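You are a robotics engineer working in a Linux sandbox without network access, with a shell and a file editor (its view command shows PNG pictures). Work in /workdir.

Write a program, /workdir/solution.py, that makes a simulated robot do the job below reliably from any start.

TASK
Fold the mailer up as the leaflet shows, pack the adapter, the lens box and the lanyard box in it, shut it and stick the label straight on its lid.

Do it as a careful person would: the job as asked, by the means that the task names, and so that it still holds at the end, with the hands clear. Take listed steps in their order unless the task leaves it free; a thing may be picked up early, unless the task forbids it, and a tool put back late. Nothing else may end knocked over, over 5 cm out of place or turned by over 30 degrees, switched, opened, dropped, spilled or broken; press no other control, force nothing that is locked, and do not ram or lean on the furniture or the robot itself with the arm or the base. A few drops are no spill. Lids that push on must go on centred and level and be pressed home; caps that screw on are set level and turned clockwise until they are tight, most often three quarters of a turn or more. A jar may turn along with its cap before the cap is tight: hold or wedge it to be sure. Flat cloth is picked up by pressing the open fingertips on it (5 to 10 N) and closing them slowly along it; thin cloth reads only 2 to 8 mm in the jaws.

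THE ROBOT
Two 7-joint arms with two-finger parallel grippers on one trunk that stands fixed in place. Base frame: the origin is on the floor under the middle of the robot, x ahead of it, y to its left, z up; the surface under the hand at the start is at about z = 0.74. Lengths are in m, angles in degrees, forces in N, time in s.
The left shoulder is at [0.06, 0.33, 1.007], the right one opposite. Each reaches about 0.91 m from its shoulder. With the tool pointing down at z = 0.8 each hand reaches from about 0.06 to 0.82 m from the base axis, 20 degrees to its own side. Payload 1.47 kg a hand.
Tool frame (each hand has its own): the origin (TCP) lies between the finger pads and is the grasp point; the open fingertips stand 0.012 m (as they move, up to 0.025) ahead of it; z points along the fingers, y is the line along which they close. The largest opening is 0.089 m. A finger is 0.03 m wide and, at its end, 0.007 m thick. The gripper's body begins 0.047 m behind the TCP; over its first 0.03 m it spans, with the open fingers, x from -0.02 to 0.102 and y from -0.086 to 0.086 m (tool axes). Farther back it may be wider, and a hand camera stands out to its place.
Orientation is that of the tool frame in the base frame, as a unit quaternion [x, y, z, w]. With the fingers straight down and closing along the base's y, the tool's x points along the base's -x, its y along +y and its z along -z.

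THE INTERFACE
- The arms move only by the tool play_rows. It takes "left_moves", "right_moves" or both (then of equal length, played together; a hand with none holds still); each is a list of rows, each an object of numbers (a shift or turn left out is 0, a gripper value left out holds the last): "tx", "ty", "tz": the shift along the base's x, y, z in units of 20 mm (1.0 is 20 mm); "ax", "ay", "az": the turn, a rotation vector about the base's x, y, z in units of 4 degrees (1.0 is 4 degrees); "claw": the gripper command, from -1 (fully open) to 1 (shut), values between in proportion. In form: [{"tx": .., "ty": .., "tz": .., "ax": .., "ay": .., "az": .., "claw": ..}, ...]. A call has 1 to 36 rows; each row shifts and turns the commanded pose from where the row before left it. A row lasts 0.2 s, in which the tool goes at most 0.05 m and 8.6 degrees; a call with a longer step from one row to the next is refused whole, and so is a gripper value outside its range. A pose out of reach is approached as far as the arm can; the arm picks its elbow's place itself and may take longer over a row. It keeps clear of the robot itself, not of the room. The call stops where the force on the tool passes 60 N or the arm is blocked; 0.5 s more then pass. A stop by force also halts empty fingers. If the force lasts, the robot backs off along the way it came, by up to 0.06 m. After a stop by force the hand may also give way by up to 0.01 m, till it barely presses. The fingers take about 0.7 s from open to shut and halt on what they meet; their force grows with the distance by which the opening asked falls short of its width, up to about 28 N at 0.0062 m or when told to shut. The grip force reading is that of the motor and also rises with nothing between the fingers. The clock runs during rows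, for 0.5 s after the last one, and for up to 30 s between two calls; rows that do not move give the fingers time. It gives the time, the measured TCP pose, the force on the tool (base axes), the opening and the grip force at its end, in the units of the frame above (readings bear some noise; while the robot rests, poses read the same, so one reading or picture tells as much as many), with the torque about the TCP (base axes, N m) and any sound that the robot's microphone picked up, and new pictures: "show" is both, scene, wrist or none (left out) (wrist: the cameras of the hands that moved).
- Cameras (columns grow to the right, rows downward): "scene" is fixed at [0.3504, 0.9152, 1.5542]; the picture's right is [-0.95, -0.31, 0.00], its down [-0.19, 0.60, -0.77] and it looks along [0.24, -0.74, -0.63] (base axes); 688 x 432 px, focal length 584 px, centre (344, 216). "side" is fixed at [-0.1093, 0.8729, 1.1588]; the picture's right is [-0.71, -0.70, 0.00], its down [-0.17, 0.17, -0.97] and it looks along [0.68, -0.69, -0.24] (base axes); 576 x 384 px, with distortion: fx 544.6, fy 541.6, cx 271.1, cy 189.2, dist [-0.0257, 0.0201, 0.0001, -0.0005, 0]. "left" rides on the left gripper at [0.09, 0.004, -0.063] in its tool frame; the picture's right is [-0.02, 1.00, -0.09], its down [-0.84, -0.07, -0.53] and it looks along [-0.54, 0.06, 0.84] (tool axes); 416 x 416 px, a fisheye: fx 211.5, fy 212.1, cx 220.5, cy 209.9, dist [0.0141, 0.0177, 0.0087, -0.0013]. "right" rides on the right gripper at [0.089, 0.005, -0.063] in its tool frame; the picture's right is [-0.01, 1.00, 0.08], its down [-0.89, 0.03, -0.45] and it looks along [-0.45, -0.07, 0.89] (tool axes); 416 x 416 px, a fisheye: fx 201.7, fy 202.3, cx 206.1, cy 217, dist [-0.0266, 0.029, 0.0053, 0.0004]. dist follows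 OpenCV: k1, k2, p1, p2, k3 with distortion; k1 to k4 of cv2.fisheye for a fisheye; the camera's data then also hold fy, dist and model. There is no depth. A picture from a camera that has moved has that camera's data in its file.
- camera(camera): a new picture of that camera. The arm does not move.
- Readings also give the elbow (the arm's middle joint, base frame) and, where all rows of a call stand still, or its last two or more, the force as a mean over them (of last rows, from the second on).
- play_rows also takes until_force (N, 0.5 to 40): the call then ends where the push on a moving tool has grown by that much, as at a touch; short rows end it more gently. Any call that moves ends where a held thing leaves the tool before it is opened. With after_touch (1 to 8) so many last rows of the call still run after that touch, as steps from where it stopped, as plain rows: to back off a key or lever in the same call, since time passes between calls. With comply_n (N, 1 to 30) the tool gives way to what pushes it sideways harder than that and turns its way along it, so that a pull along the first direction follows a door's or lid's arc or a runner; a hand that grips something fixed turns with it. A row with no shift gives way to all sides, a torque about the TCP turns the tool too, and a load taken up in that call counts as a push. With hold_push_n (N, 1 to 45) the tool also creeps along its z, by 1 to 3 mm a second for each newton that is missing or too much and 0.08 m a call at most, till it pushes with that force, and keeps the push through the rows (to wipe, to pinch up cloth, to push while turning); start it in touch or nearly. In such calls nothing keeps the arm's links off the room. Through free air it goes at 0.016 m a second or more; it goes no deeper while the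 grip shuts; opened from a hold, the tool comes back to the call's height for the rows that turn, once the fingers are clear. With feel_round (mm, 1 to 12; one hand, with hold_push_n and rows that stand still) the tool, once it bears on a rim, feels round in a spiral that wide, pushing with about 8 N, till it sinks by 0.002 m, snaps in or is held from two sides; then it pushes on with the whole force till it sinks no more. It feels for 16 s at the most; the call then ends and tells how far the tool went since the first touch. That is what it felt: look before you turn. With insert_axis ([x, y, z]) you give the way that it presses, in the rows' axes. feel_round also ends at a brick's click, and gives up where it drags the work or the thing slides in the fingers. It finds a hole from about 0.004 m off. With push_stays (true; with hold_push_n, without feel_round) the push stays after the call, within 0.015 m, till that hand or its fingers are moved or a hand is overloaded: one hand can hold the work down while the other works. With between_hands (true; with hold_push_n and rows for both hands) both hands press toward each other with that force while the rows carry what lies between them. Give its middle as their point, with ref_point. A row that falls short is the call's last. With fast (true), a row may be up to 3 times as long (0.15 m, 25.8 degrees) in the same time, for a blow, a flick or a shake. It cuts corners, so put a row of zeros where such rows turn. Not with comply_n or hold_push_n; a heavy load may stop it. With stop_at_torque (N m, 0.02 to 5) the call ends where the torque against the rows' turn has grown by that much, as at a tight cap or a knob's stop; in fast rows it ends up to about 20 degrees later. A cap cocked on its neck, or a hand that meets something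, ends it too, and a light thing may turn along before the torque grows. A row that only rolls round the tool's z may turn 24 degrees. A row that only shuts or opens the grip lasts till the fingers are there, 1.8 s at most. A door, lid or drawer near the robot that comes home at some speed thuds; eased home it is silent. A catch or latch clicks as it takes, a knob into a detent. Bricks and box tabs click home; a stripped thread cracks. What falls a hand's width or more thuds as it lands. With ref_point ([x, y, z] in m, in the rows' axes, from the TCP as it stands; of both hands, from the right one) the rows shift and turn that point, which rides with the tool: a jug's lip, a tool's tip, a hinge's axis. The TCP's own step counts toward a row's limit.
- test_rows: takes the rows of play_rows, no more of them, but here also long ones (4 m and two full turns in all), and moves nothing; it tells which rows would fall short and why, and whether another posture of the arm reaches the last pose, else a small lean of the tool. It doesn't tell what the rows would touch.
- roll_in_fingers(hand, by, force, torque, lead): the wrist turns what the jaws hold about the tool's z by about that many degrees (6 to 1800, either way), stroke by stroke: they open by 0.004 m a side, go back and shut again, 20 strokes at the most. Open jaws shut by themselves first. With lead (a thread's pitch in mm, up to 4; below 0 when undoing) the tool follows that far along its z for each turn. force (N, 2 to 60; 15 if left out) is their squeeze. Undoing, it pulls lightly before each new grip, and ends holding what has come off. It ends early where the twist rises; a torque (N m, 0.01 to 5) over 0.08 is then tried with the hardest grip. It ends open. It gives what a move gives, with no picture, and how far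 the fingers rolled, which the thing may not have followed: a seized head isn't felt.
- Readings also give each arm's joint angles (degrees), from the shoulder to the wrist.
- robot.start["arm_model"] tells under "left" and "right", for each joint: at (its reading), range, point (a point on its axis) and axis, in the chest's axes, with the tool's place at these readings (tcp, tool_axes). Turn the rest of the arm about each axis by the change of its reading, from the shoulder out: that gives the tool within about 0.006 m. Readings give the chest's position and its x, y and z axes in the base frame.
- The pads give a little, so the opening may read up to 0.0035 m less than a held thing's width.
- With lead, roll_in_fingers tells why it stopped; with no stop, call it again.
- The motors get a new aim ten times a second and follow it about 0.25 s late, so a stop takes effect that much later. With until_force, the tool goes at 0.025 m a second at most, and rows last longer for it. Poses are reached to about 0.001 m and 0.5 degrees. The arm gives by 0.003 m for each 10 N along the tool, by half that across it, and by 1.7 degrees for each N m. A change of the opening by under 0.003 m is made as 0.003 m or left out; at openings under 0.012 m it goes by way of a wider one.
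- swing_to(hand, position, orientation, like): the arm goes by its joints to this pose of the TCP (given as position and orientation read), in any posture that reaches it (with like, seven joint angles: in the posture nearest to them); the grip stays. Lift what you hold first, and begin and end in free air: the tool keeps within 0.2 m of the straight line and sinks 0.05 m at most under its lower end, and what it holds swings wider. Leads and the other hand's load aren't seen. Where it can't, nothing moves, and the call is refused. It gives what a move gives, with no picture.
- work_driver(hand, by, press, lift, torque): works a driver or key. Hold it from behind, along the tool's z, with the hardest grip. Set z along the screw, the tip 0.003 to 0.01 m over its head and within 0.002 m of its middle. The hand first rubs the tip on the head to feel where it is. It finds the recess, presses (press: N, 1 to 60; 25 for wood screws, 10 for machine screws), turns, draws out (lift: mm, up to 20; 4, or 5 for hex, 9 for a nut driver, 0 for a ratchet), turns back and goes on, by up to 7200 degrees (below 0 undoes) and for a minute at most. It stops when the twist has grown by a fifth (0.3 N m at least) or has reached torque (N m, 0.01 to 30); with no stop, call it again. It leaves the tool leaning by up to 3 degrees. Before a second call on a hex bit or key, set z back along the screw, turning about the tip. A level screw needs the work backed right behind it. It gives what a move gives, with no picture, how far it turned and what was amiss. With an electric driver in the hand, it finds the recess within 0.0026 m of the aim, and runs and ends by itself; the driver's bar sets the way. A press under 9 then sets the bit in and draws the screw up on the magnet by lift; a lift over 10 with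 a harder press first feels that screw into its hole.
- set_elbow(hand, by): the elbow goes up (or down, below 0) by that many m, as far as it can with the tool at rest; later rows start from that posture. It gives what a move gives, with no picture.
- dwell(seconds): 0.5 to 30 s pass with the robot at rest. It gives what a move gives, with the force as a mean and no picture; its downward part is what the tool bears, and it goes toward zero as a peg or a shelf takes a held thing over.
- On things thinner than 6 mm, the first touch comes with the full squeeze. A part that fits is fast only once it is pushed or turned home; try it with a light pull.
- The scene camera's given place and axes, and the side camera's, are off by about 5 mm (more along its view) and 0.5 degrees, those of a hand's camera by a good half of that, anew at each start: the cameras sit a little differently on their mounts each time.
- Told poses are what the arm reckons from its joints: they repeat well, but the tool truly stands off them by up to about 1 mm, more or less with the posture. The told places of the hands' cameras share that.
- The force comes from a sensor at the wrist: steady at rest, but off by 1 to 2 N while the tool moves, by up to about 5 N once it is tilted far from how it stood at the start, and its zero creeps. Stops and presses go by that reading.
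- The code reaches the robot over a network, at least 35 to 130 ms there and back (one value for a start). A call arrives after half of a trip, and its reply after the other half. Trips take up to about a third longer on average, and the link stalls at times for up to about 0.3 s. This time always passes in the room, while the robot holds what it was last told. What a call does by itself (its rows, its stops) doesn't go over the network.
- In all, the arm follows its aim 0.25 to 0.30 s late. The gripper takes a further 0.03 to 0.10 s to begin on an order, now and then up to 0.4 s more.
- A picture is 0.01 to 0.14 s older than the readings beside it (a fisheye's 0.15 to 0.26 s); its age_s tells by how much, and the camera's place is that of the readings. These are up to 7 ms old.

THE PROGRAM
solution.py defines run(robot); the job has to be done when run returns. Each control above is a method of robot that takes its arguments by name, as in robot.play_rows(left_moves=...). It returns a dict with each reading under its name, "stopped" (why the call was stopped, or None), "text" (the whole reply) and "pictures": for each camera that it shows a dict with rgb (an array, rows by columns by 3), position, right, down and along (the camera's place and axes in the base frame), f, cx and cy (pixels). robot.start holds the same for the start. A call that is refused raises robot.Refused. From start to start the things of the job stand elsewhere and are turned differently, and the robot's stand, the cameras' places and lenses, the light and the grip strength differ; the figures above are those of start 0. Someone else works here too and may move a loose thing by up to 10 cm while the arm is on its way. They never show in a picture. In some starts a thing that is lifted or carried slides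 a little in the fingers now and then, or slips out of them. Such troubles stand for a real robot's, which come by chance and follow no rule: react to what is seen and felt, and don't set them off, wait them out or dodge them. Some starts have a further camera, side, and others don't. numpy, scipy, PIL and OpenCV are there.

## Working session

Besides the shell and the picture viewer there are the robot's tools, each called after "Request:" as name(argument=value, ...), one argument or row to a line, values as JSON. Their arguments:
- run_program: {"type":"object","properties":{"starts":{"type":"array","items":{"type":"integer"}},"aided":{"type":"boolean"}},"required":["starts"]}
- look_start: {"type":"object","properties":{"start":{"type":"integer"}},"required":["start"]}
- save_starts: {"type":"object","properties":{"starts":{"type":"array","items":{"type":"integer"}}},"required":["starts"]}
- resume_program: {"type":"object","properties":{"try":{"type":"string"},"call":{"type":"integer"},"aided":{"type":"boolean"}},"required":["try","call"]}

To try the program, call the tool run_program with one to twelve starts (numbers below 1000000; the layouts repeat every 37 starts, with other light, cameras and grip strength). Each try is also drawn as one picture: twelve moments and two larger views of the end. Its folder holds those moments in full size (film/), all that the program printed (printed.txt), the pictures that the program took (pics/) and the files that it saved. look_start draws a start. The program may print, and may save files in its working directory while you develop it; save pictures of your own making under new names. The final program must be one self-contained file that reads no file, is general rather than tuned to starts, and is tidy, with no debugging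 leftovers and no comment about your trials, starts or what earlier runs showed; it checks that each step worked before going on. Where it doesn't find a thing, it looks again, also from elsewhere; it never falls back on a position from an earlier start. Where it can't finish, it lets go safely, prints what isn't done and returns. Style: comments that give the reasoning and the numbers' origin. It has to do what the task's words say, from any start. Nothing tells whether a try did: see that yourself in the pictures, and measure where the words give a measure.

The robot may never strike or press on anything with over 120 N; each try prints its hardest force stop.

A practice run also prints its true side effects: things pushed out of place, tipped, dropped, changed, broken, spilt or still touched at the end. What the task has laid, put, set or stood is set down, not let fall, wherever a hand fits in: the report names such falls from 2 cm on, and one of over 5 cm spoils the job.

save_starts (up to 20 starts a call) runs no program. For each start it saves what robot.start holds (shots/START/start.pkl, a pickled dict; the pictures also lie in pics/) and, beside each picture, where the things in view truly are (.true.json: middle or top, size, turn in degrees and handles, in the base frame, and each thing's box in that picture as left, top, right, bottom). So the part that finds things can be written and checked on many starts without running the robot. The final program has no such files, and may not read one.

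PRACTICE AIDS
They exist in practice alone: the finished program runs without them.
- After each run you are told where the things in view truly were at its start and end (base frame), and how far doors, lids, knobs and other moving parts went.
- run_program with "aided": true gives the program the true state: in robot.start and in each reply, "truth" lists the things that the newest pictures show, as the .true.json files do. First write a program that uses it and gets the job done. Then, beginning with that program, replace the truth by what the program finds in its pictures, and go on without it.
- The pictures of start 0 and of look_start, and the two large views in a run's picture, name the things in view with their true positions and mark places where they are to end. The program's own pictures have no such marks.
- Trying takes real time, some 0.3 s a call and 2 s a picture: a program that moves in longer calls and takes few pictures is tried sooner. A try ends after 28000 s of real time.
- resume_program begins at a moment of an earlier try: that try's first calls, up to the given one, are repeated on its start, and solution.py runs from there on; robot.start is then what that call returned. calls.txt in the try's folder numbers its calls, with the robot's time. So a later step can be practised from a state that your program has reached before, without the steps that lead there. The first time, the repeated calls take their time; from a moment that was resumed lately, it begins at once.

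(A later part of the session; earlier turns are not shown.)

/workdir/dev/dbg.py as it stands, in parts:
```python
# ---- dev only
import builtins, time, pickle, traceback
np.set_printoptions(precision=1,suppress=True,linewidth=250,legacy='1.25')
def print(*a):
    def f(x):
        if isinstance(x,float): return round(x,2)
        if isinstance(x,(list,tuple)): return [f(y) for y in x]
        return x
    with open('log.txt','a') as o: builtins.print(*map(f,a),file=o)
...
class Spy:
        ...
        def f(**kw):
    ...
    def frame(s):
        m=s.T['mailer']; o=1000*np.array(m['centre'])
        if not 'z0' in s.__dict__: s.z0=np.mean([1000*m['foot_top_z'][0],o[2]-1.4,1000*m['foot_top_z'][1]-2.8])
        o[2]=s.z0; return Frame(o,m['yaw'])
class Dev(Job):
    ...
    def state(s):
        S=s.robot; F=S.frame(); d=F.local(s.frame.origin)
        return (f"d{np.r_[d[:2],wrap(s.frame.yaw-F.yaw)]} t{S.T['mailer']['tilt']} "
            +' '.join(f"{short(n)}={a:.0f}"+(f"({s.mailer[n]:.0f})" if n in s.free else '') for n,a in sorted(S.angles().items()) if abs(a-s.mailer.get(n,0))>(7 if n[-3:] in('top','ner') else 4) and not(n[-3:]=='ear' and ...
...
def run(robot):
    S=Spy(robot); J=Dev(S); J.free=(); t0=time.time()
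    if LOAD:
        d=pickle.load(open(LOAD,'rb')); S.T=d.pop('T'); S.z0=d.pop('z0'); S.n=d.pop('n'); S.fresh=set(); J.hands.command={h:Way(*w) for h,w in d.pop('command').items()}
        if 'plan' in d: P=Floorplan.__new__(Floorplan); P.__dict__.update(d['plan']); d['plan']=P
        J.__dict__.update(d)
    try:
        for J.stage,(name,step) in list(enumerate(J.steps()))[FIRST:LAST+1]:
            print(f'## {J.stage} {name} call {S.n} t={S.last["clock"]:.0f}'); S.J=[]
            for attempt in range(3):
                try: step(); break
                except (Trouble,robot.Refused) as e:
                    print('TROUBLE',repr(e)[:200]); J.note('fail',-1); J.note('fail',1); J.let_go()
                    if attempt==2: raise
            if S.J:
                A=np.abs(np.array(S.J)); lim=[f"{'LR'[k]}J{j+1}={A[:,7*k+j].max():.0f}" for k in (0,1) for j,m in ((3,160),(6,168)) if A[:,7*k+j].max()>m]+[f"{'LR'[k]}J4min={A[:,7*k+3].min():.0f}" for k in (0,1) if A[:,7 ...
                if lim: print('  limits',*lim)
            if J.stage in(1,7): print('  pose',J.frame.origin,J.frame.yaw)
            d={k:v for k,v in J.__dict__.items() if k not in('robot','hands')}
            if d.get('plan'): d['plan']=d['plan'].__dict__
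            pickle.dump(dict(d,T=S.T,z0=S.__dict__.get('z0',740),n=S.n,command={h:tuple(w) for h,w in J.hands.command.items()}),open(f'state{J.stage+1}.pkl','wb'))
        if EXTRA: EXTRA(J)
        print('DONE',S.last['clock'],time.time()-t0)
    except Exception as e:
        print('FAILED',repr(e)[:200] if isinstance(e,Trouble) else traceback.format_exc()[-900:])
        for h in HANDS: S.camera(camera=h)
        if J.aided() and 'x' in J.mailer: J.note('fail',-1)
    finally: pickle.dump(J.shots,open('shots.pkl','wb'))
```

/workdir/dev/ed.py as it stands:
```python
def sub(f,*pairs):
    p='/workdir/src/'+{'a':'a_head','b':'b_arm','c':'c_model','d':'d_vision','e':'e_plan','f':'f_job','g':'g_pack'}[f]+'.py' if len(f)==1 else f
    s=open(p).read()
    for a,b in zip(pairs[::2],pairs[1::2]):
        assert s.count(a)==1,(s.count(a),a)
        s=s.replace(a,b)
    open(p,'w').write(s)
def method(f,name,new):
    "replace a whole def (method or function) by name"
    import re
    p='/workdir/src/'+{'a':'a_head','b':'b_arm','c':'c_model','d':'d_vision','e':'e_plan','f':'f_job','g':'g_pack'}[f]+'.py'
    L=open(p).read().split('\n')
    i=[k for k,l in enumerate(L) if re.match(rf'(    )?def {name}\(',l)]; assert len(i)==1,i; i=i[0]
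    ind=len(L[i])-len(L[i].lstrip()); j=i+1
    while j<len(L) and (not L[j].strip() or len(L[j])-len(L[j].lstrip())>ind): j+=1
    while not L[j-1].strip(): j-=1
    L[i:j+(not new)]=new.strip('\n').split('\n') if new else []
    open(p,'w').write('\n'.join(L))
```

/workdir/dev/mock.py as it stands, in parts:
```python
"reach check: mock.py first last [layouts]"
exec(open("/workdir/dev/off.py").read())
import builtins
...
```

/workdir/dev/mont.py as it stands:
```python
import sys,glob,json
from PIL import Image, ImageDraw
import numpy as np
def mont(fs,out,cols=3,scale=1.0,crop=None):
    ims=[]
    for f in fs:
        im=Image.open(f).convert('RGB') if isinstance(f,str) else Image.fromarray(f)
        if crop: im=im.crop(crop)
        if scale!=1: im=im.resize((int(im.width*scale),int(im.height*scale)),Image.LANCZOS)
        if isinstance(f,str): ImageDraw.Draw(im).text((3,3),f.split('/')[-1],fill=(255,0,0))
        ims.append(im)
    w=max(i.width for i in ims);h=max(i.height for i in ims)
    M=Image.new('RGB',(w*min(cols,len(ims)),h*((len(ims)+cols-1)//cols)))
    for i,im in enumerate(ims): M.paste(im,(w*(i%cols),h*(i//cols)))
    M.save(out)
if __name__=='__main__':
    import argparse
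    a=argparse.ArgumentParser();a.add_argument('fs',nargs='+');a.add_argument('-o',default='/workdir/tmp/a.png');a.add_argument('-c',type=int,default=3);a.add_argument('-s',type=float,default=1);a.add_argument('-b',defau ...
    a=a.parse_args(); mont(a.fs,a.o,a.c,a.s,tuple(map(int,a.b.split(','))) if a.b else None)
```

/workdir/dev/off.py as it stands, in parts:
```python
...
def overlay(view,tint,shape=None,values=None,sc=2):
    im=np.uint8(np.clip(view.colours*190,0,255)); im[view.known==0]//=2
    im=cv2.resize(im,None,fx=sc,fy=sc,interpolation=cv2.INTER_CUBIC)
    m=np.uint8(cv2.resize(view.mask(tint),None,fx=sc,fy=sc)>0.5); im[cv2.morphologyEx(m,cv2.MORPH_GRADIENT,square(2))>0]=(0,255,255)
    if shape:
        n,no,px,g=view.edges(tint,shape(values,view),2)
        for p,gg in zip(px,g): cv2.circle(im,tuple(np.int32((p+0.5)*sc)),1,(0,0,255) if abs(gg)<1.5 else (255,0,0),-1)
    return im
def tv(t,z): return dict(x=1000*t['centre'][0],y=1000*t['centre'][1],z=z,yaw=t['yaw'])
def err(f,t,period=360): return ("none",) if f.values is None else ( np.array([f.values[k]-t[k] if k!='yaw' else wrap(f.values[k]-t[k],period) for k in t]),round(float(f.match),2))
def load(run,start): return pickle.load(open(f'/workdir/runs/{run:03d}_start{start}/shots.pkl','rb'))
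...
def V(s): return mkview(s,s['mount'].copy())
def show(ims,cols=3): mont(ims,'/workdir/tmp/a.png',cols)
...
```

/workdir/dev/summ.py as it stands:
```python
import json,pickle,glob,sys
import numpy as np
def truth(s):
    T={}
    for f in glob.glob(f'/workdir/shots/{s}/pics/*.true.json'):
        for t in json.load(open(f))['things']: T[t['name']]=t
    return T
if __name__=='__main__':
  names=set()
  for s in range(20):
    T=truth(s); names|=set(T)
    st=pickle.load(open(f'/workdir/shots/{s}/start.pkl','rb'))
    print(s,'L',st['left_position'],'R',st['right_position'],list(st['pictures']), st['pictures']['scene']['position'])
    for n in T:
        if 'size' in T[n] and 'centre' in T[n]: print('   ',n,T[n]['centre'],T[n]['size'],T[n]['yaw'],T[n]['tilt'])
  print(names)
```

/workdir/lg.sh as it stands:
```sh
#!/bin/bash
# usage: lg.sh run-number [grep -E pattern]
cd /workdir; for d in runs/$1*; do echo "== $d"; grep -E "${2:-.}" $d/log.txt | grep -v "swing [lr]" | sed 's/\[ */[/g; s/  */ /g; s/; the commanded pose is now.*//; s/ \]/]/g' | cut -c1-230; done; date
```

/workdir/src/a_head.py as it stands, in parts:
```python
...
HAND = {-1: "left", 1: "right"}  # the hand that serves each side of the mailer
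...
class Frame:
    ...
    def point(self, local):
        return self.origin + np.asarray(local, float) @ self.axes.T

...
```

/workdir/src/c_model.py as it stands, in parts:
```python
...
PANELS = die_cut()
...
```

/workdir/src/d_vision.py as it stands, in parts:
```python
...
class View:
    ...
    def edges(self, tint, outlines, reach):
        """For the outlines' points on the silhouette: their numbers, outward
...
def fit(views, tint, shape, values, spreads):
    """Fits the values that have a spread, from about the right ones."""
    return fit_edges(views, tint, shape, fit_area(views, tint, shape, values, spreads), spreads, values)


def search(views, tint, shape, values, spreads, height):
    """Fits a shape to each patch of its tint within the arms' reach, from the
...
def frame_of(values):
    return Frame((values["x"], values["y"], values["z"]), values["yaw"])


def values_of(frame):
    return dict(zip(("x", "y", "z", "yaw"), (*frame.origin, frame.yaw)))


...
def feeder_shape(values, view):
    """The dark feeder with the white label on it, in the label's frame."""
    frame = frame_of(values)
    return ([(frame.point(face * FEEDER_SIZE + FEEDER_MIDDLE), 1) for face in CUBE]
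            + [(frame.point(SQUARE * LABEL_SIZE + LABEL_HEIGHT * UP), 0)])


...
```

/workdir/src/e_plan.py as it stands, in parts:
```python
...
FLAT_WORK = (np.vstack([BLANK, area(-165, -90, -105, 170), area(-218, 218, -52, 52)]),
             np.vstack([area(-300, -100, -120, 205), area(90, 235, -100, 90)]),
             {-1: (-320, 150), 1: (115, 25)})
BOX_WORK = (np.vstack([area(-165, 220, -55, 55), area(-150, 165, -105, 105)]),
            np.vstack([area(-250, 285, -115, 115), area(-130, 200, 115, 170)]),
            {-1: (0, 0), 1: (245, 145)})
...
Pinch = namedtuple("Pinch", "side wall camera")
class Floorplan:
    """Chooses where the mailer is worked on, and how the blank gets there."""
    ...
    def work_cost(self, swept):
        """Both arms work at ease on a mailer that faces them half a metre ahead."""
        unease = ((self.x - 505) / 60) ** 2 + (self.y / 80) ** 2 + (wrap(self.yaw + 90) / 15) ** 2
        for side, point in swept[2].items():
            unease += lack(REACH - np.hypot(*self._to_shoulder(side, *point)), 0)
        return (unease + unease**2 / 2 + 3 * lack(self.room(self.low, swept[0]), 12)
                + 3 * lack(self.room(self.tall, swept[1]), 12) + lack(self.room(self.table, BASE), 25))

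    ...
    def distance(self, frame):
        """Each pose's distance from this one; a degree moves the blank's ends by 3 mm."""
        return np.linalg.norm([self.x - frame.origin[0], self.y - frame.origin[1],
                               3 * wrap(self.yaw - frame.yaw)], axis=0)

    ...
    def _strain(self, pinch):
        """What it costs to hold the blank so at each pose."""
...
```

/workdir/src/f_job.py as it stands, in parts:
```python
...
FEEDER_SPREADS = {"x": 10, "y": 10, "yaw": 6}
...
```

Request:
run_program(
  starts=[3,11,24,7,22,8],
  aided=true,
)

```text
start 3: the program ran to its end; ended at 91 s after 55 calls; force stops 0; side effects: none; picture: runs/071_start3/film.png
truly, at the start (base frame, m): mailer middle [0.532, 0.009, 0.741], turned -115.0 degrees; adapter middle [0.497, 0.399, 0.756], turned 119.0 degrees; mailer inside top [0.535, 0.008, 0.743], turned -115.0 degrees; lens box middle [0.401, 0.361, 0.755], turned 22.0 degrees; lanyard box middle [0.597, 0.384, 0.752], turned -85.0 degrees; label middle [0.628, -0.334, 0.815], turned -52.0 degrees; mailer right front ear middle [0.418, -0.058, 0.741], turned to -0.0 degrees (shut 90.0, open 0.0); mailer right outer wall middle [0.479, -0.101, 0.741], turned to -0.0 degrees (shut 90.0, open 0.0); mailer right wall top middle [0.466, -0.131, 0.741], turned to -0.0 degrees (shut 90.0, open 0.0); mailer front wall middle [0.464, 0.042, 0.741], turned to 0.0 degrees (shut 90.0, open 0.0); mailer right inner wall middle [0.452, -0.159, 0.741], turned to -0.0 degrees (shut 90.0, open 0.0); mailer right back ear middle [0.552, -0.122, 0.741], turned to 0.0 degrees (shut 90.0, open 0.0); mailer back wall middle [0.6, -0.023, 0.741], turned to -0.0 degrees (shut 90.0, open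 0.0); picking tray middle [0.505, 0.377, 0.744], turned -78.0 degrees; mailer right lid wing middle [0.623, -0.147, 0.741], turned to 0.0 degrees (shut 90.0, open 0.0); mailer left front ear middle [0.512, 0.14, 0.741], turned to -0.0 degrees (shut 90.0, open 0.0)
truly, at the end (base frame, m): mailer middle [0.493, 0.015, 0.741], turned -90.0 degrees; adapter middle [0.497, 0.399, 0.756], turned 119.0 degrees; mailer inside top [0.497, 0.015, 0.743], turned -90.0 degrees; lens box middle [0.401, 0.361, 0.755], turned 22.0 degrees; lanyard box middle [0.597, 0.384, 0.752], turned -85.0 degrees; label middle [0.628, -0.334, 0.815], turned -52.0 degrees; picking tray middle [0.505, 0.377, 0.744], turned -78.0 degrees; label feeder middle [0.67, -0.301, 0.777], turned -52.0 degrees; mailer left inner wall middle [0.492, 0.201, 0.743], turned to 0.0 degrees (shut 90.0, open 0.0); mailer left wall top middle [0.492, 0.17, 0.742], turned to 0.0 degrees (shut 90.0, open 0.0); mailer right inner wall middle [0.494, -0.171, 0.742], turned to 0.0 degrees (shut 90.0, open 0.0); mailer left outer wall middle [0.492, 0.137, 0.742], turned to 0.7 degrees (shut 90.0, open 0.0); mailer right wall top middle [0.494, -0.14, 0.742], turned to -0.3 degrees (shut 90.0, open 0.0); mailer left front ear middle [0.418, 0.124, 0.742], turned to 0.5 degrees (shut 90.0, open 0.0); mailer left back ear middle [0.566, 0.125, 0.741], turned to 0.7 degrees (shut 90.0, open 0.0); mailer right outer wall middle [0.493, -0.108, 0.742], turned to 0.4 degrees (shut 90.0, open 0.0)
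truly, parts that move: mailer right front ear turns from 90 (shut) to 0 (open) degrees: -0 at the start, -0 to -0 on the way, 0 at the end; mailer right outer wall turns from 90 (shut) to 0 (open) degrees: -0 at the start, -0 to 1 on the way, 0.4 at the end; mailer right wall top turns from 90 (shut) to 0 (open) degrees: -0 at the start, -0.6 to -0 on the way, -0.3 at the end; mailer front wall turns from 90 (shut) to 0 (open) degrees: 0 at the start, 0 to 0 on the way, 0 at the end; mailer right inner wall turns from 90 (shut) to 0 (open) degrees: -0 at the start, -0.7 to -0 on the way, 0 at the end; mailer right back ear turns from 90 (shut) to 0 (open) degrees: 0 at the start, 0 to 0 on the way, 0 at the end; mailer back wall turns from 90 (shut) to 0 (open) degrees: -0 at the start, -0 to 0.3 on the way, 0.3 at the end; mailer right lid wing turns from 90 (shut) to 0 (open) degrees: 0 at the start, 0 to 0 on the way, 0 at the end

start 11: the program ran to its end; ended at 116 s after 77 calls; force stops 0; side effects: none; picture: runs/071_start11/film.png
truly, at the start (base frame, m): mailer middle [0.573, 0.144, 0.735], turned -49.0 degrees; adapter middle [0.517, 0.613, 0.75], turned -41.0 degrees; mailer inside top [0.576, 0.146, 0.736], turned -49.0 degrees; lens box middle [0.495, 0.54, 0.748], turned 20.0 degrees; lanyard box middle [0.485, 0.409, 0.746], turned -59.0 degrees; label middle [0.674, -0.142, 0.809], turned -67.0 degrees; picking tray middle [0.508, 0.517, 0.738], turned 162.0 degrees; mailer front wall middle [0.516, 0.095, 0.735], turned to 0.0 degrees (shut 90.0, open 0.0); mailer right front ear middle [0.589, 0.012, 0.735], turned to -0.0 degrees (shut 90.0, open 0.0); mailer left inner wall middle [0.452, 0.285, 0.735], turned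 to -0.0 degrees (shut 90.0, open 0.0); mailer left front ear middle [0.446, 0.179, 0.735], turned to -0.0 degrees (shut 90.0, open 0.0); mailer left wall top middle [0.473, 0.261, 0.735], turned to -0.0 degrees (shut 90.0, open 0.0); mailer left back ear middle [0.558, 0.275, 0.735], turned to 0.0 degrees (shut 90.0, open 0.0); mailer right outer wall middle [0.653, 0.051, 0.735], turned to -0.0 degrees (shut 90.0, open 0.0); mailer left lid wing middle [0.619, 0.319, 0.735], turned to 0.0 degrees (shut 90.0, open 0.0); mailer left outer wall middle [0.494, 0.236, 0.735], turned to -0.0 degrees (shut 90.0, open 0.0)
truly, at the end (base frame, m): mailer middle [0.574, 0.144, 0.735], turned -49.0 degrees; adapter middle [0.517, 0.613, 0.75], turned -41.0 degrees; mailer inside top [0.577, 0.146, 0.736], turned -49.0 degrees; lens box middle [0.495, 0.54, 0.748], turned 20.0 degrees; lanyard box middle [0.485, 0.409, 0.746], turned -59.0 degrees; label middle [0.674, -0.142, 0.809], turned -67.0 degrees; mailer left inner wall middle [0.452, 0.285, 0.735], turned to -0.0 degrees (shut 90.0, open 0.0); picking tray middle [0.508, 0.517, 0.738], turned 162.0 degrees; mailer left wall top middle [0.473, 0.261, 0.735], turned to -0.0 degrees (shut 90.0, open 0.0); mailer left back ear middle [0.558, 0.275, 0.735], turned to 0.0 degrees (shut 90.0, open 0.0); mailer left outer wall middle [0.494, 0.236, 0.735], turned to 0.0 degrees (shut 90.0, open 0.0); mailer left lid wing middle [0.62, 0.319, 0.735], turned to 0.0 degrees (shut 90.0, open 0.0); mailer left front ear middle [0.446, 0.179, 0.735], turned to 0.0 degrees (shut 90.0, open 0.0); mailer back wall middle [0.631, 0.193, 0.735], turned to -0.0 degrees (shut 90.0, open 0.0); mailer lid middle [0.687, 0.241, 0.735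], turned to 0.0 degrees (shut 90.0, open 0.0); mailer tuck flap middle [0.74, 0.287, 0.735], turned to 0.0 degrees (shut 90.0, open 0.0)
truly, parts that move: mailer front wall turns from 90 (shut) to 0 (open) degrees: 0 at the start, 0 to 0 on the way, 0 at the end; mailer right front ear turns from 90 (shut) to 0 (open) degrees: -0 at the start, -0 to -0 on the way, 0 at the end; mailer left inner wall turns from 90 (shut) to 0 (open) degrees: -0 at the start, -0 to -0 on the way, -0 at the end; mailer left front ear turns from 90 (shut) to 0 (open) degrees: -0 at the start, -0 to -0 on the way, 0 at the end; mailer left wall top turns from 90 (shut) to 0 (open) degrees: -0 at the start, -0 to -0 on the way, -0 at the end; mailer left back ear turns from 90 (shut) to 0 (open) degrees: 0 at the start, 0 to 0 on the way, 0 at the end; mailer right outer wall turns from 90 (shut) to 0 (open) degrees: -0 at the start, -0 to -0 on the way, 0 at the end; mailer left lid wing turns from 90 (shut) to 0 (open) degrees: 0 at the start, 0 to 0 on the way, 0 at the end

start 24: the program ran to its end; ended at 98 s after 57 calls; force stops 0; side effects: none; picture: runs/071_start24/film.png
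truly, at the start (base frame, m): mailer middle [0.531, -0.266, 0.747], turned -96.0 degrees; adapter middle [0.726, 0.182, 0.764], turned 27.0 degrees; mailer inside top [0.535, -0.266, 0.749], turned -96.0 degrees; lens box middle [0.65, 0.165, 0.761], turned 134.0 degrees; lanyard box middle [0.552, 0.132, 0.759], turned 21.0 degrees; label middle [0.562, -0.487, 0.821], turned -112.0 degrees; mailer right front ear middle [0.445, -0.367, 0.747], turned to -0.0 degrees (shut 90.0, open 0.0); mailer right outer wall middle [0.518, -0.387, 0.747], turned to -0.0 degrees (shut 90.0, open 0.0); mailer front wall middle [0.456, -0.257, 0.747], turned to 0.0 degrees (shut 90.0, open 0.0); mailer right wall top middle [0.514, -0.42, 0.747], turned to -0.0 degrees (shut 90.0, open 0.0); mailer right inner wall middle [0.511, -0.451, 0.747], turned to -0.0 degrees (shut 90.0, open 0.0); mailer right back ear middle [0.592, -0.383, 0.747], turned to 0.0 degrees (shut 90.0, open 0.0); mailer back wall middle [0.606, -0.274, 0.747], turned to -0.0 degrees (shut 90.0, open 0.0); mailer left inner wall middle [0.551, -0.08, 0.747], turned to -0.0 degrees (shut 90.0, open 0.0); label feeder middle [0.611, -0.507, 0.783], turned -112.0 degrees; mailer left front ear middle [0.469, -0.148, 0.747], turned to -0.0 degrees (shut 90.0, open 0.0)
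truly, at the end (base frame, m): mailer middle [0.542, -0.15, 0.747], turned -89.0 degrees; adapter middle [0.726, 0.182, 0.764], turned 27.0 degrees; mailer inside top [0.546, -0.15, 0.749], turned -89.0 degrees; lens box middle [0.65, 0.165, 0.761], turned 134.0 degrees; lanyard box middle [0.552, 0.132, 0.759], turned 21.0 degrees; label middle [0.562, -0.487, 0.821], turned -112.0 degrees; mailer right inner wall middle [0.544, -0.337, 0.749], turned to 0.0 degrees (shut 90.0, open 0.0); mailer right wall top middle [0.544, -0.305, 0.748], turned to 0.1 degrees (shut 90.0, open 0.0); label feeder middle [0.611, -0.507, 0.783], turned -112.0 degrees; mailer right front ear middle [0.469, -0.261, 0.748], turned to 0.8 degrees (shut 90.0, open 0.0); mailer right outer wall middle [0.543, -0.273, 0.748], turned to 0.7 degrees (shut 90.0, open 0.0); mailer right back ear middle [0.617, -0.26, 0.748], turned to 0.6 degrees (shut 90.0, open 0.0); mailer front wall middle [0.467, -0.151, 0.747], turned to 0.1 degrees (shut 90.0, open 0.0); mailer right lid wing middle [0.692, -0.252, 0.748], turned to 0.5 degrees (shut 90.0, open 0.0); mailer back wall middle [0.617, -0.15, 0.747], turned to -0.0 degrees (shut 90.0, open 0.0); picking tray middle [0.637, 0.152, 0.751], turned 98.0 degrees
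truly, parts that move: mailer right front ear turns from 90 (shut) to 0 (open) degrees: -0 at the start, -0 to 0.8 on the way, 0.8 at the end; mailer right outer wall turns from 90 (shut) to 0 (open) degrees: -0 at the start, -0 to 0.7 on the way, 0.7 at the end; mailer front wall turns from 90 (shut) to 0 (open) degrees: 0 at the start, 0 to 0.1 on the way, 0.1 at the end; mailer right wall top turns from 90 (shut) to 0 (open) degrees: -0 at the start, -0 to 0.1 on the way, 0.1 at the end; mailer right inner wall turns from 90 (shut) to 0 (open) degrees: -0 at the start, -0 to -0 on the way, 0 at the end; mailer right back ear turns from 90 (shut) to 0 (open) degrees: 0 at the start, 0 to 0.6 on the way, 0.6 at the end; mailer back wall turns from 90 (shut) to 0 (open) degrees: -0 at the start, -0 to -0 on the way, -0 at the end; mailer left inner wall turns from 90 (shut) to 0 (open) degrees: -0 at the start, -1 to 0.1 on the way, -0.2 at the end

start 7: the program ran to its end; ended at 96 s after 56 calls; force stops 0; side effects: none; picture: runs/071_start7/film.png
truly, at the start (base frame, m): mailer middle [0.57, -0.02, 0.736], turned 135.0 degrees; adapter middle [0.515, 0.421, 0.753], turned -135.0 degrees; mailer inside top [0.567, -0.023, 0.737], turned 135.0 degrees; lens box middle [0.52, 0.325, 0.75], turned 32.0 degrees; lanyard box middle [0.548, 0.249, 0.748], turned -102.0 degrees; label middle [0.555, -0.272, 0.81], turned -109.0 degrees; picking tray middle [0.53, 0.348, 0.74], turned 179.0 degrees; mailer back wall middle [0.516, -0.074, 0.736], turned to -0.0 degrees (shut 90.0, open 0.0); mailer lid middle [0.464, -0.125, 0.736], turned to -0.0 degrees (shut 90.0, open 0.0); mailer right lid wing middle [0.392, -0.052, 0.736],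 turned to 0.0 degrees (shut 90.0, open 0.0); mailer right back ear middle [0.44, 0.006, 0.736], turned to 0.0 degrees (shut 90.0, open 0.0); mailer tuck flap middle [0.414, -0.175, 0.736], turned to -0.0 degrees (shut 90.0, open 0.0); mailer right outer wall middle [0.484, 0.067, 0.736], turned to -0.0 degrees (shut 90.0, open 0.0); mailer right inner wall middle [0.439, 0.112, 0.736], turned to -0.0 degrees (shut 90.0, open 0.0); mailer right wall top middle [0.461, 0.09, 0.736], turned to -0.0 degrees (shut 90.0, open 0.0); mailer right front ear middle [0.546, 0.11, 0.736], turned to -0.0 degrees (shut 90.0, open 0.0)
truly, at the end (base frame, m): mailer middle [0.45, -0.029, 0.736], turned -97.0 degrees; adapter middle [0.515, 0.421, 0.753], turned -135.0 degrees; mailer inside top [0.454, -0.029, 0.738], turned -97.0 degrees; lens box middle [0.52, 0.325, 0.75], turned 32.0 degrees; lanyard box middle [0.548, 0.249, 0.748], turned -102.0 degrees; label middle [0.555, -0.272, 0.81], turned -109.0 degrees; picking tray middle [0.53, 0.348, 0.74], turned 179.0 degrees; label feeder middle [0.605, -0.29, 0.772], turned -109.0 degrees; mailer right inner wall middle [0.426, -0.213, 0.737], turned to 0.1 degrees (shut 90.0, open 0.0); mailer right wall top middle [0.43, -0.182, 0.736], turned to -0.1 degrees (shut 90.0, open 0.0); mailer left inner wall middle [0.474, 0.156, 0.737], turned to 0.0 degrees (shut 90.0, open 0.0); mailer right outer wall middle [0.434, -0.15, 0.736], turned to 0.4 degrees (shut 90.0, open 0.0); mailer right back ear middle [0.509, -0.147, 0.736], turned to 0.0 degrees (shut 90.0, open 0.0); mailer left wall top middle [0.47, 0.125, 0.737], turned to 0.1 degrees (shut 90.0, open 0.0); mailer right lid wing middle [0.584, -0.15, 0.736], turned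 to 0.0 degrees (shut 90.0, open 0.0); mailer right front ear middle [0.362, -0.128, 0.736], turned to 0.0 degrees (shut 90.0, open 0.0)
truly, parts that move: mailer back wall turns from 90 (shut) to 0 (open) degrees: -0 at the start, -0 to 0.1 on the way, -0 at the end; mailer lid turns from 90 (shut) to 0 (open) degrees: -0 at the start, -0 to 0.1 on the way, 0.1 at the end; mailer right lid wing turns from 90 (shut) to 0 (open) degrees: 0 at the start, 0 to 0 on the way, 0 at the end; mailer right back ear turns from 90 (shut) to 0 (open) degrees: 0 at the start, 0 to 0 on the way, 0 at the end; mailer tuck flap turns from 90 (shut) to 0 (open) degrees: -0 at the start, -0 to -0 on the way, 0 at the end; mailer right outer wall turns from 90 (shut) to 0 (open) degrees: -0 at the start, -0 to 1.1 on the way, 0.4 at the end; mailer right inner wall turns from 90 (shut) to 0 (open) degrees: -0 at the start, -0.8 to 0.1 on the way, 0.1 at the end; mailer right wall top turns from 90 (shut) to 0 (open) degrees: -0 at the start, -0.6 to -0 on the way, -0.1 at the end

start 22: the program ran to its end; ended at 97 s after 56 calls; force stops 0; side effects: none; picture: runs/071_start22/film.png
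truly, at the start (base frame, m): mailer middle [0.606, -0.177, 0.735], turned -57.0 degrees; adapter middle [0.707, 0.088, 0.751], turned -122.0 degrees; mailer inside top [0.61, -0.175, 0.736], turned -57.0 degrees; lens box middle [0.774, 0.119, 0.748], turned -48.0 degrees; lanyard box middle [0.855, 0.114, 0.746], turned 7.0 degrees; label middle [0.545, -0.553, 0.809], turned -118.0 degrees; mailer front wall middle [0.543, -0.218, 0.735], turned to 0.0 degrees (shut 90.0, open 0.0); mailer right front ear middle [0.604, -0.309, 0.735], turned to -0.0 degrees (shut 90.0, open 0.0); mailer left front ear middle [0.484, -0.125, 0.735], turned to -0.0 degrees (shut 90.0, open 0.0); mailer left inner wall middle [0.505, -0.021, 0.735], turned to -0.0 degrees (shut 90.0, open 0.0); mailer left wall top middle [0.522, -0.047, 0.735], turned to -0.0 degrees (shut 90.0, open 0.0); mailer right outer wall middle [0.673, -0.28, 0.735], turned to -0.0 degrees (shut 90.0, open 0.0); mailer left outer wall middle [0.539, -0.074, 0.735], turned to -0.0 degrees (shut 90.0, open 0.0); mailer right wall top middle [0.691, -0.307, 0.735], turned to -0.0 degrees (shut 90.0, open 0.0); mailer right inner wall middle [0.708, -0.333, 0.735], turned to -0.0 degrees (shut 90.0, open 0.0); mailer left back ear middle [0.608, -0.044, 0.735], turned to 0.0 degrees (shut 90.0, open 0.0)
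truly, at the end (base frame, m): mailer middle [0.54, -0.12, 0.735], turned -90.0 degrees; adapter middle [0.707, 0.088, 0.751], turned -122.0 degrees; mailer inside top [0.544, -0.12, 0.736], turned -90.0 degrees; lens box middle [0.774, 0.119, 0.748], turned -48.0 degrees; lanyard box middle [0.855, 0.114, 0.746], turned 7.0 degrees; label middle [0.545, -0.553, 0.809], turned -118.0 degrees; mailer right inner wall middle [0.54, -0.306, 0.735], turned to 0.1 degrees (shut 90.0, open 0.0); mailer right wall top middle [0.54, -0.275, 0.735], turned to -0.2 degrees (shut 90.0, open 0.0); mailer right front ear middle [0.467, -0.23, 0.735], turned to 0.0 degrees (shut 90.0, open 0.0); mailer right outer wall middle [0.54, -0.242, 0.735], turned to 0.2 degrees (shut 90.0, open 0.0); label feeder middle [0.591, -0.578, 0.771], turned -118.0 degrees; mailer right back ear middle [0.614, -0.23, 0.735], turned to 0.0 degrees (shut 90.0, open 0.0); mailer front wall middle [0.465, -0.12, 0.735], turned to 0.1 degrees (shut 90.0, open 0.0); mailer right lid wing middle [0.69, -0.223, 0.735], turned to 0.0 degrees (shut 90.0, open 0.0); mailer back wall middle [0.616, -0.12, 0.735], turned to 0.1 degrees (shut 90.0, open 0.0); mailer left inner wall middle [0.54, 0.067, 0.736], turned to 0.1 degrees (shut 90.0, open 0.0)
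truly, parts that move: mailer front wall turns from 90 (shut) to 0 (open) degrees: 0 at the start, 0 to 0.1 on the way, 0.1 at the end; mailer right front ear turns from 90 (shut) to 0 (open) degrees: -0 at the start, -0 to -0 on the way, 0 at the end; mailer left front ear turns from 90 (shut) to 0 (open) degrees: -0 at the start, -0 to -0 on the way, -0 at the end; mailer left inner wall turns from 90 (shut) to 0 (open) degrees: -0 at the start, -0 to 0.1 on the way, 0.1 at the end; mailer left wall top turns from 90 (shut) to 0 (open) degrees: -0 at the start, -0 to -0 on the way, 0 at the end; mailer right outer wall turns from 90 (shut) to 0 (open) degrees: -0 at the start, -0 to 1.1 on the way, 0.2 at the end; mailer left outer wall turns from 90 (shut) to 0 (open) degrees: -0 at the start, -0 to -0 on the way, -0 at the end; mailer right wall top turns from 90 (shut) to 0 (open) degrees: -0 at the start, -0.6 to -0 on the way, -0.2 at the end

start 8: the program ran to its end; ended at 94 s after 55 calls; force stops 0; side effects: none; picture: runs/071_start8/film.png
truly, at the start (base frame, m): mailer middle [0.529, -0.221, 0.75], turned -71.0 degrees; adapter middle [0.579, 0.084, 0.765], turned 52.0 degrees; mailer inside top [0.533, -0.22, 0.751], turned -71.0 degrees; lens box middle [0.631, 0.14, 0.763], turned -168.0 degrees; lanyard box middle [0.707, 0.195, 0.761], turned -129.0 degrees; label middle [0.44, -0.524, 0.824], turned -122.0 degrees; mailer right front ear middle [0.495, -0.349, 0.75], turned to -0.0 degrees (shut 90.0, open 0.0); mailer front wall middle [0.458, -0.246, 0.75], turned to 0.0 degrees (shut 90.0, open 0.0); mailer right outer wall middle [0.569, -0.337, 0.75], turned to -0.0 degrees (shut 90.0, open 0.0); mailer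 right wall top middle [0.58, -0.367, 0.75], turned to -0.0 degrees (shut 90.0, open 0.0); label feeder middle [0.485, -0.552, 0.786], turned -122.0 degrees; mailer right inner wall middle [0.59, -0.397, 0.75], turned to -0.0 degrees (shut 90.0, open 0.0); mailer left front ear middle [0.423, -0.141, 0.75], turned to -0.0 degrees (shut 90.0, open 0.0); mailer right back ear middle [0.635, -0.301, 0.75], turned to 0.0 degrees (shut 90.0, open 0.0); mailer back wall middle [0.601, -0.196, 0.75], turned to -0.0 degrees (shut 90.0, open 0.0); mailer left outer wall middle [0.489, -0.105, 0.75], turned to -0.0 degrees (shut 90.0, open 0.0)
truly, at the end (base frame, m): mailer middle [0.479, -0.195, 0.75], turned -90.0 degrees; adapter middle [0.579, 0.084, 0.765], turned 52.0 degrees; mailer inside top [0.483, -0.195, 0.751], turned -90.0 degrees; lens box middle [0.631, 0.14, 0.763], turned -168.0 degrees; lanyard box middle [0.707, 0.195, 0.761], turned -129.0 degrees; label middle [0.44, -0.524, 0.824], turned -122.0 degrees; mailer right inner wall middle [0.479, -0.381, 0.751], turned to -0.4 degrees (shut 90.0, open 0.0); mailer right wall top middle [0.479, -0.349, 0.751], turned to -0.3 degrees (shut 90.0, open 0.0); mailer right outer wall middle [0.479, -0.317, 0.75], turned to 0.8 degrees (shut 90.0, open 0.0); label feeder middle [0.485, -0.552, 0.786], turned -122.0 degrees; mailer right front ear middle [0.405, -0.305, 0.75], turned to 0.0 degrees (shut 90.0, open 0.0); mailer right back ear middle [0.553, -0.304, 0.75], turned to 0.0 degrees (shut 90.0, open 0.0); mailer right lid wing middle [0.628, -0.297, 0.75], turned to 0.0 degrees (shut 90.0, open 0.0); mailer front wall middle [0.404, -0.195, 0.75], turned to 0.0 degrees (shut 90.0, open 0.0); mailer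 back wall middle [0.554, -0.194, 0.75], turned to 0.0 degrees (shut 90.0, open 0.0); mailer lid middle [0.628, -0.194, 0.75], turned to 0.0 degrees (shut 90.0, open 0.0)
truly, parts that move: mailer right front ear turns from 90 (shut) to 0 (open) degrees: -0 at the start, -0 to -0 on the way, 0 at the end; mailer front wall turns from 90 (shut) to 0 (open) degrees: 0 at the start, 0 to 0 on the way, 0 at the end; mailer right outer wall turns from 90 (shut) to 0 (open) degrees: -0 at the start, -0 to 0.8 on the way, 0.8 at the end; mailer right wall top turns from 90 (shut) to 0 (open) degrees: -0 at the start, -0.5 to -0 on the way, -0.3 at the end; mailer right inner wall turns from 90 (shut) to 0 (open) degrees: -0 at the start, -0.7 to -0 on the way, -0.4 at the end; mailer left front ear turns from 90 (shut) to 0 (open) degrees: -0 at the start, -0 to -0 on the way, 0 at the end; mailer right back ear turns from 90 (shut) to 0 (open) degrees: 0 at the start, 0 to 0 on the way, 0 at the end; mailer back wall turns from 90 (shut) to 0 (open) degrees: -0 at the start, -0 to -0 on the way, 0 at the end
```

```bash
cd /workdir && ./lg.sh 071 '^##|TROUBLE|FAILED|STOP|DONE|Error|hang|stuck|reach|REFUSED'
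```

```text
== runs/071_start11
## 0 find the things call 0 t=0
## 1 lay the blank ready call 44 t=81
TROUBLE Trouble('no hand can bring the blank to a place to work at')
TROUBLE Trouble('no hand can bring the blank to a place to work at')
TROUBLE Trouble('no hand can bring the blank to a place to work at')
FAILED Trouble('no hand can bring the blank to a place to work at')
== runs/071_start22
## 0 find the things call 0 t=0
## 1 lay the blank ready call 41 t=72
FAILED Traceback (most recent call last):
_pickle.PicklingError: Can't pickle <class '<run_path>.Frame'>: import of module '<run_path>' failed
== runs/071_start24
## 0 find the things call 0 t=0
## 1 lay the blank ready call 42 t=74
FAILED Traceback (most recent call last):
_pickle.PicklingError: Can't pickle <class '<run_path>.Frame'>: import of module '<run_path>' failed
== runs/071_start3
## 0 find the things call 0 t=0
## 1 lay the blank ready call 40 t=70
FAILED Traceback (most recent call last):
_pickle.PicklingError: Can't pickle <class '<run_path>.Frame'>: import of module '<run_path>' failed
== runs/071_start7
## 0 find the things call 0 t=0
## 1 lay the blank ready call 39 t=66
FAILED Traceback (most recent call last):
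_pickle.PicklingError: Can't pickle <class '<run_path>.Frame'>: import of module '<run_path>' failed
== runs/071_start8
## 0 find the things call 0 t=0
## 1 lay the blank ready call 40 t=71
FAILED Traceback (most recent call last):
_pickle.PicklingError: Can't pickle <class '<run_path>.Frame'>: import of module '<run_path>' failed
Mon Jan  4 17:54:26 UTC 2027
```

```bash
cd /workdir/dev && python - <<'E'
exec(open('ed.py').read())
sub('/workdir/dev/dbg.py',"        J.__dict__.update(d)\n","        if d.get('place'): d['place']=frame_of(d['place'])\n        J.__dict__.update(d)\n",
"            if d.get('plan'): d['plan']=d['plan'].__dict__\n","            if d.get('plan'): d['plan']=d['plan'].__dict__\n            if d.get('place'): d['place']=values_of(d['place'])\n",
"            pickle.dump(dict(d,","            with contextlib.suppress(Exception): pickle.dump(dict(d,","import builtins,","import contextlib, builtins,")
open('off.py','a').write('''
def getplan(d):
    P=Floorplan.__new__(Floorplan); P.__dict__.update(d['plan']); return P
def planpic(P,frames=()):
    im=np.full(P.low.shape+(3,),255,np.uint8); im[P.table>0]=220; im[P.low<0]=120; im[P.tall<0]=(0,120,0)
    for F,c in zip(frames,((255,0,0),(0,0,255),(255,0,255))):
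        for p in PANELS.values(): cv2.polylines(im,[np.int32((F.point(p.outline)[:,:2]-P.CORNER)/3)[:,::-1].copy()],True,c)
    return np.ascontiguousarray(im[::-1,::-1][:320])
''')
exec(open('off.py').read())
d=state(71,11,1); P=getplan(d); F=frame_of(d['mailer']); st=np.argmin(P.distance(F)); cost=P.work_cost(FLAT_WORK)+0.01*P.work_cost(BOX_WORK); g=np.argmin(cost); G=P.frame(g,0)
print(G.origin,G.yaw,cost.min())
for p in product(HAND,HAND,(0,180)):
    s=P._strain(Pinch(*p)); print(p,round(s.flat[st],1),round(s.flat[g],1))
ims=[planpic(P,[F,G])]
for s in (7,22,24,8,3):
    d=state(71,s,1); P=getplan(d); G=P.frame(np.argmin(P.work_cost(FLAT_WORK)+0.01*P.work_cost(BOX_WORK)),0); ims.append(planpic(P,[frame_of(d['mailer']),G]))
show(ims,3)
E
```

```text
[615.  60.   0.] -90.0 78.72825544280064
(-1, -1, 0) 41.1 0.0
(-1, -1, 180) 41.1 0.0
(-1, 1, 0) 56.2 89.1
(-1, 1, 180) 56.3 89.1
(1, -1, 0) 217.3 676.6
(1, -1, 180) 217.3 676.6
(1, 1, 0) 29.6 0.0
(1, 1, 180) 29.6 0.0
```

View /workdir/tmp/a.png

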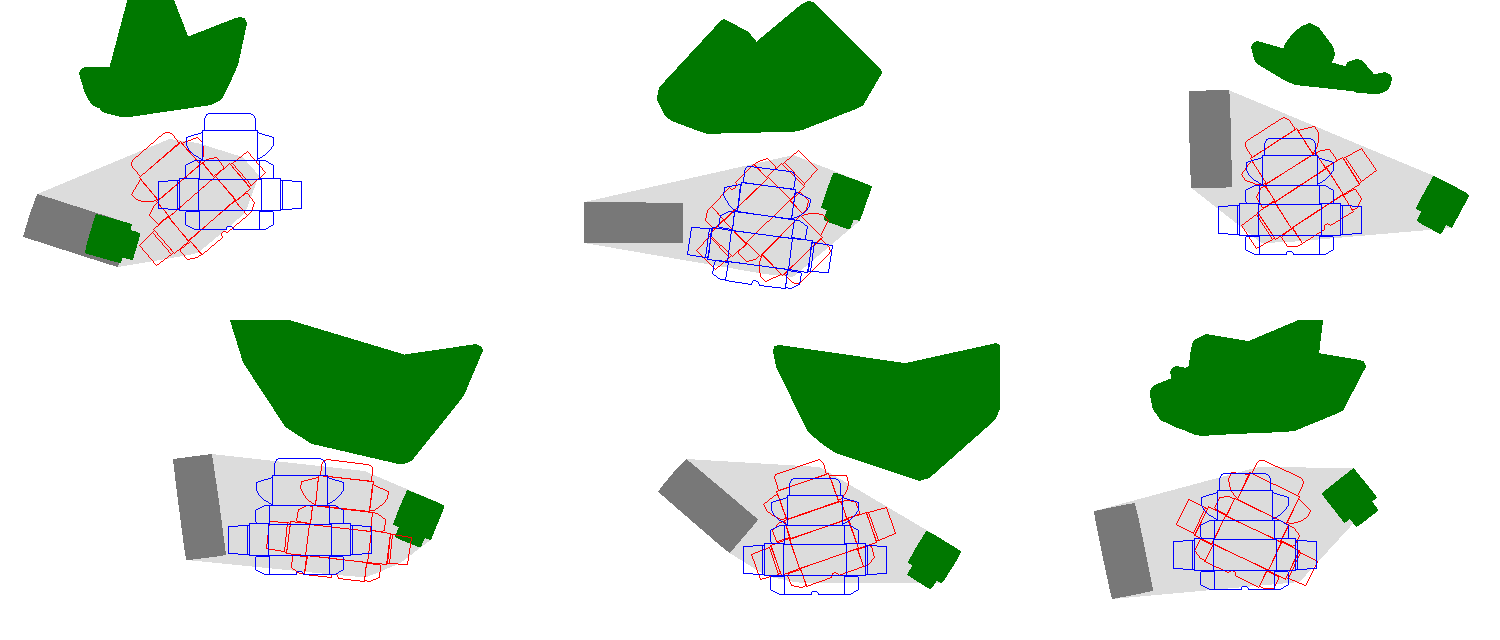

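```bash
cd /workdir/dev && cat > /tmp/t.py <<'E'
exec(open('/workdir/dev/off.py').read())
ims=[]
for st in (11,7,22,24,8,3):
    S=[s for s in load(71,st) if s['stage']==0]; d=state(71,st,1); vs=[V(S[8]),V(S[0])]; z=d['mailer']['z']
    t=tv(S[-1]['T']['label'],z); f=search(vs,'dark',feeder_shape,{'z':z},FEEDER_SPREADS,50); g=fit(vs,'dark',feeder_shape,t,FEEDER_SPREADS)
    print(st,len(S),err(f,t),err(g,t),[len(v.edges('dark',feeder_shape(f.values,v),2)[0]) for v in vs])
    if st==11: ims=[overlay(v,'dark',feeder_shape,x.values,1) for x in (f,g) for v in vs]
show(ims,4)
E
python /tmp/t.py
```

```text
11 10 (array([-206.5,  510.9,    0. ,   51.2]), 0.94) (array([0.5, 0.3, 0. , 0.2]), 0.73) [0, 51]
7 10 (array([-0.7,  0. ,  0. , -0.4]), 0.86) (array([-0.7,  0. ,  0. , -0.4]), 0.86) [211, 252]
22 10 (array([-1.6,  0.4,  0. , -0.5]), 0.86) (array([-1.6,  0.4,  0. , -0.5]), 0.86) [184, 219]
24 10 (array([-1.3,  0.5,  0. , -0.1]), 0.88) (array([-1.3,  0.5,  0. , -0.1]), 0.88) [238, 215]
8 10 (array([-1.3, -1.1,  0. ,  0.7]), 0.92) (array([-1.3, -1.1,  0. ,  0.7]), 0.92) [186, 188]
3 10 (array([-0.8, -0.5,  0. ,  0.4]), 0.87) (array([-0.8, -0.5,  0. ,  0.4]), 0.87) [224, 189]
```

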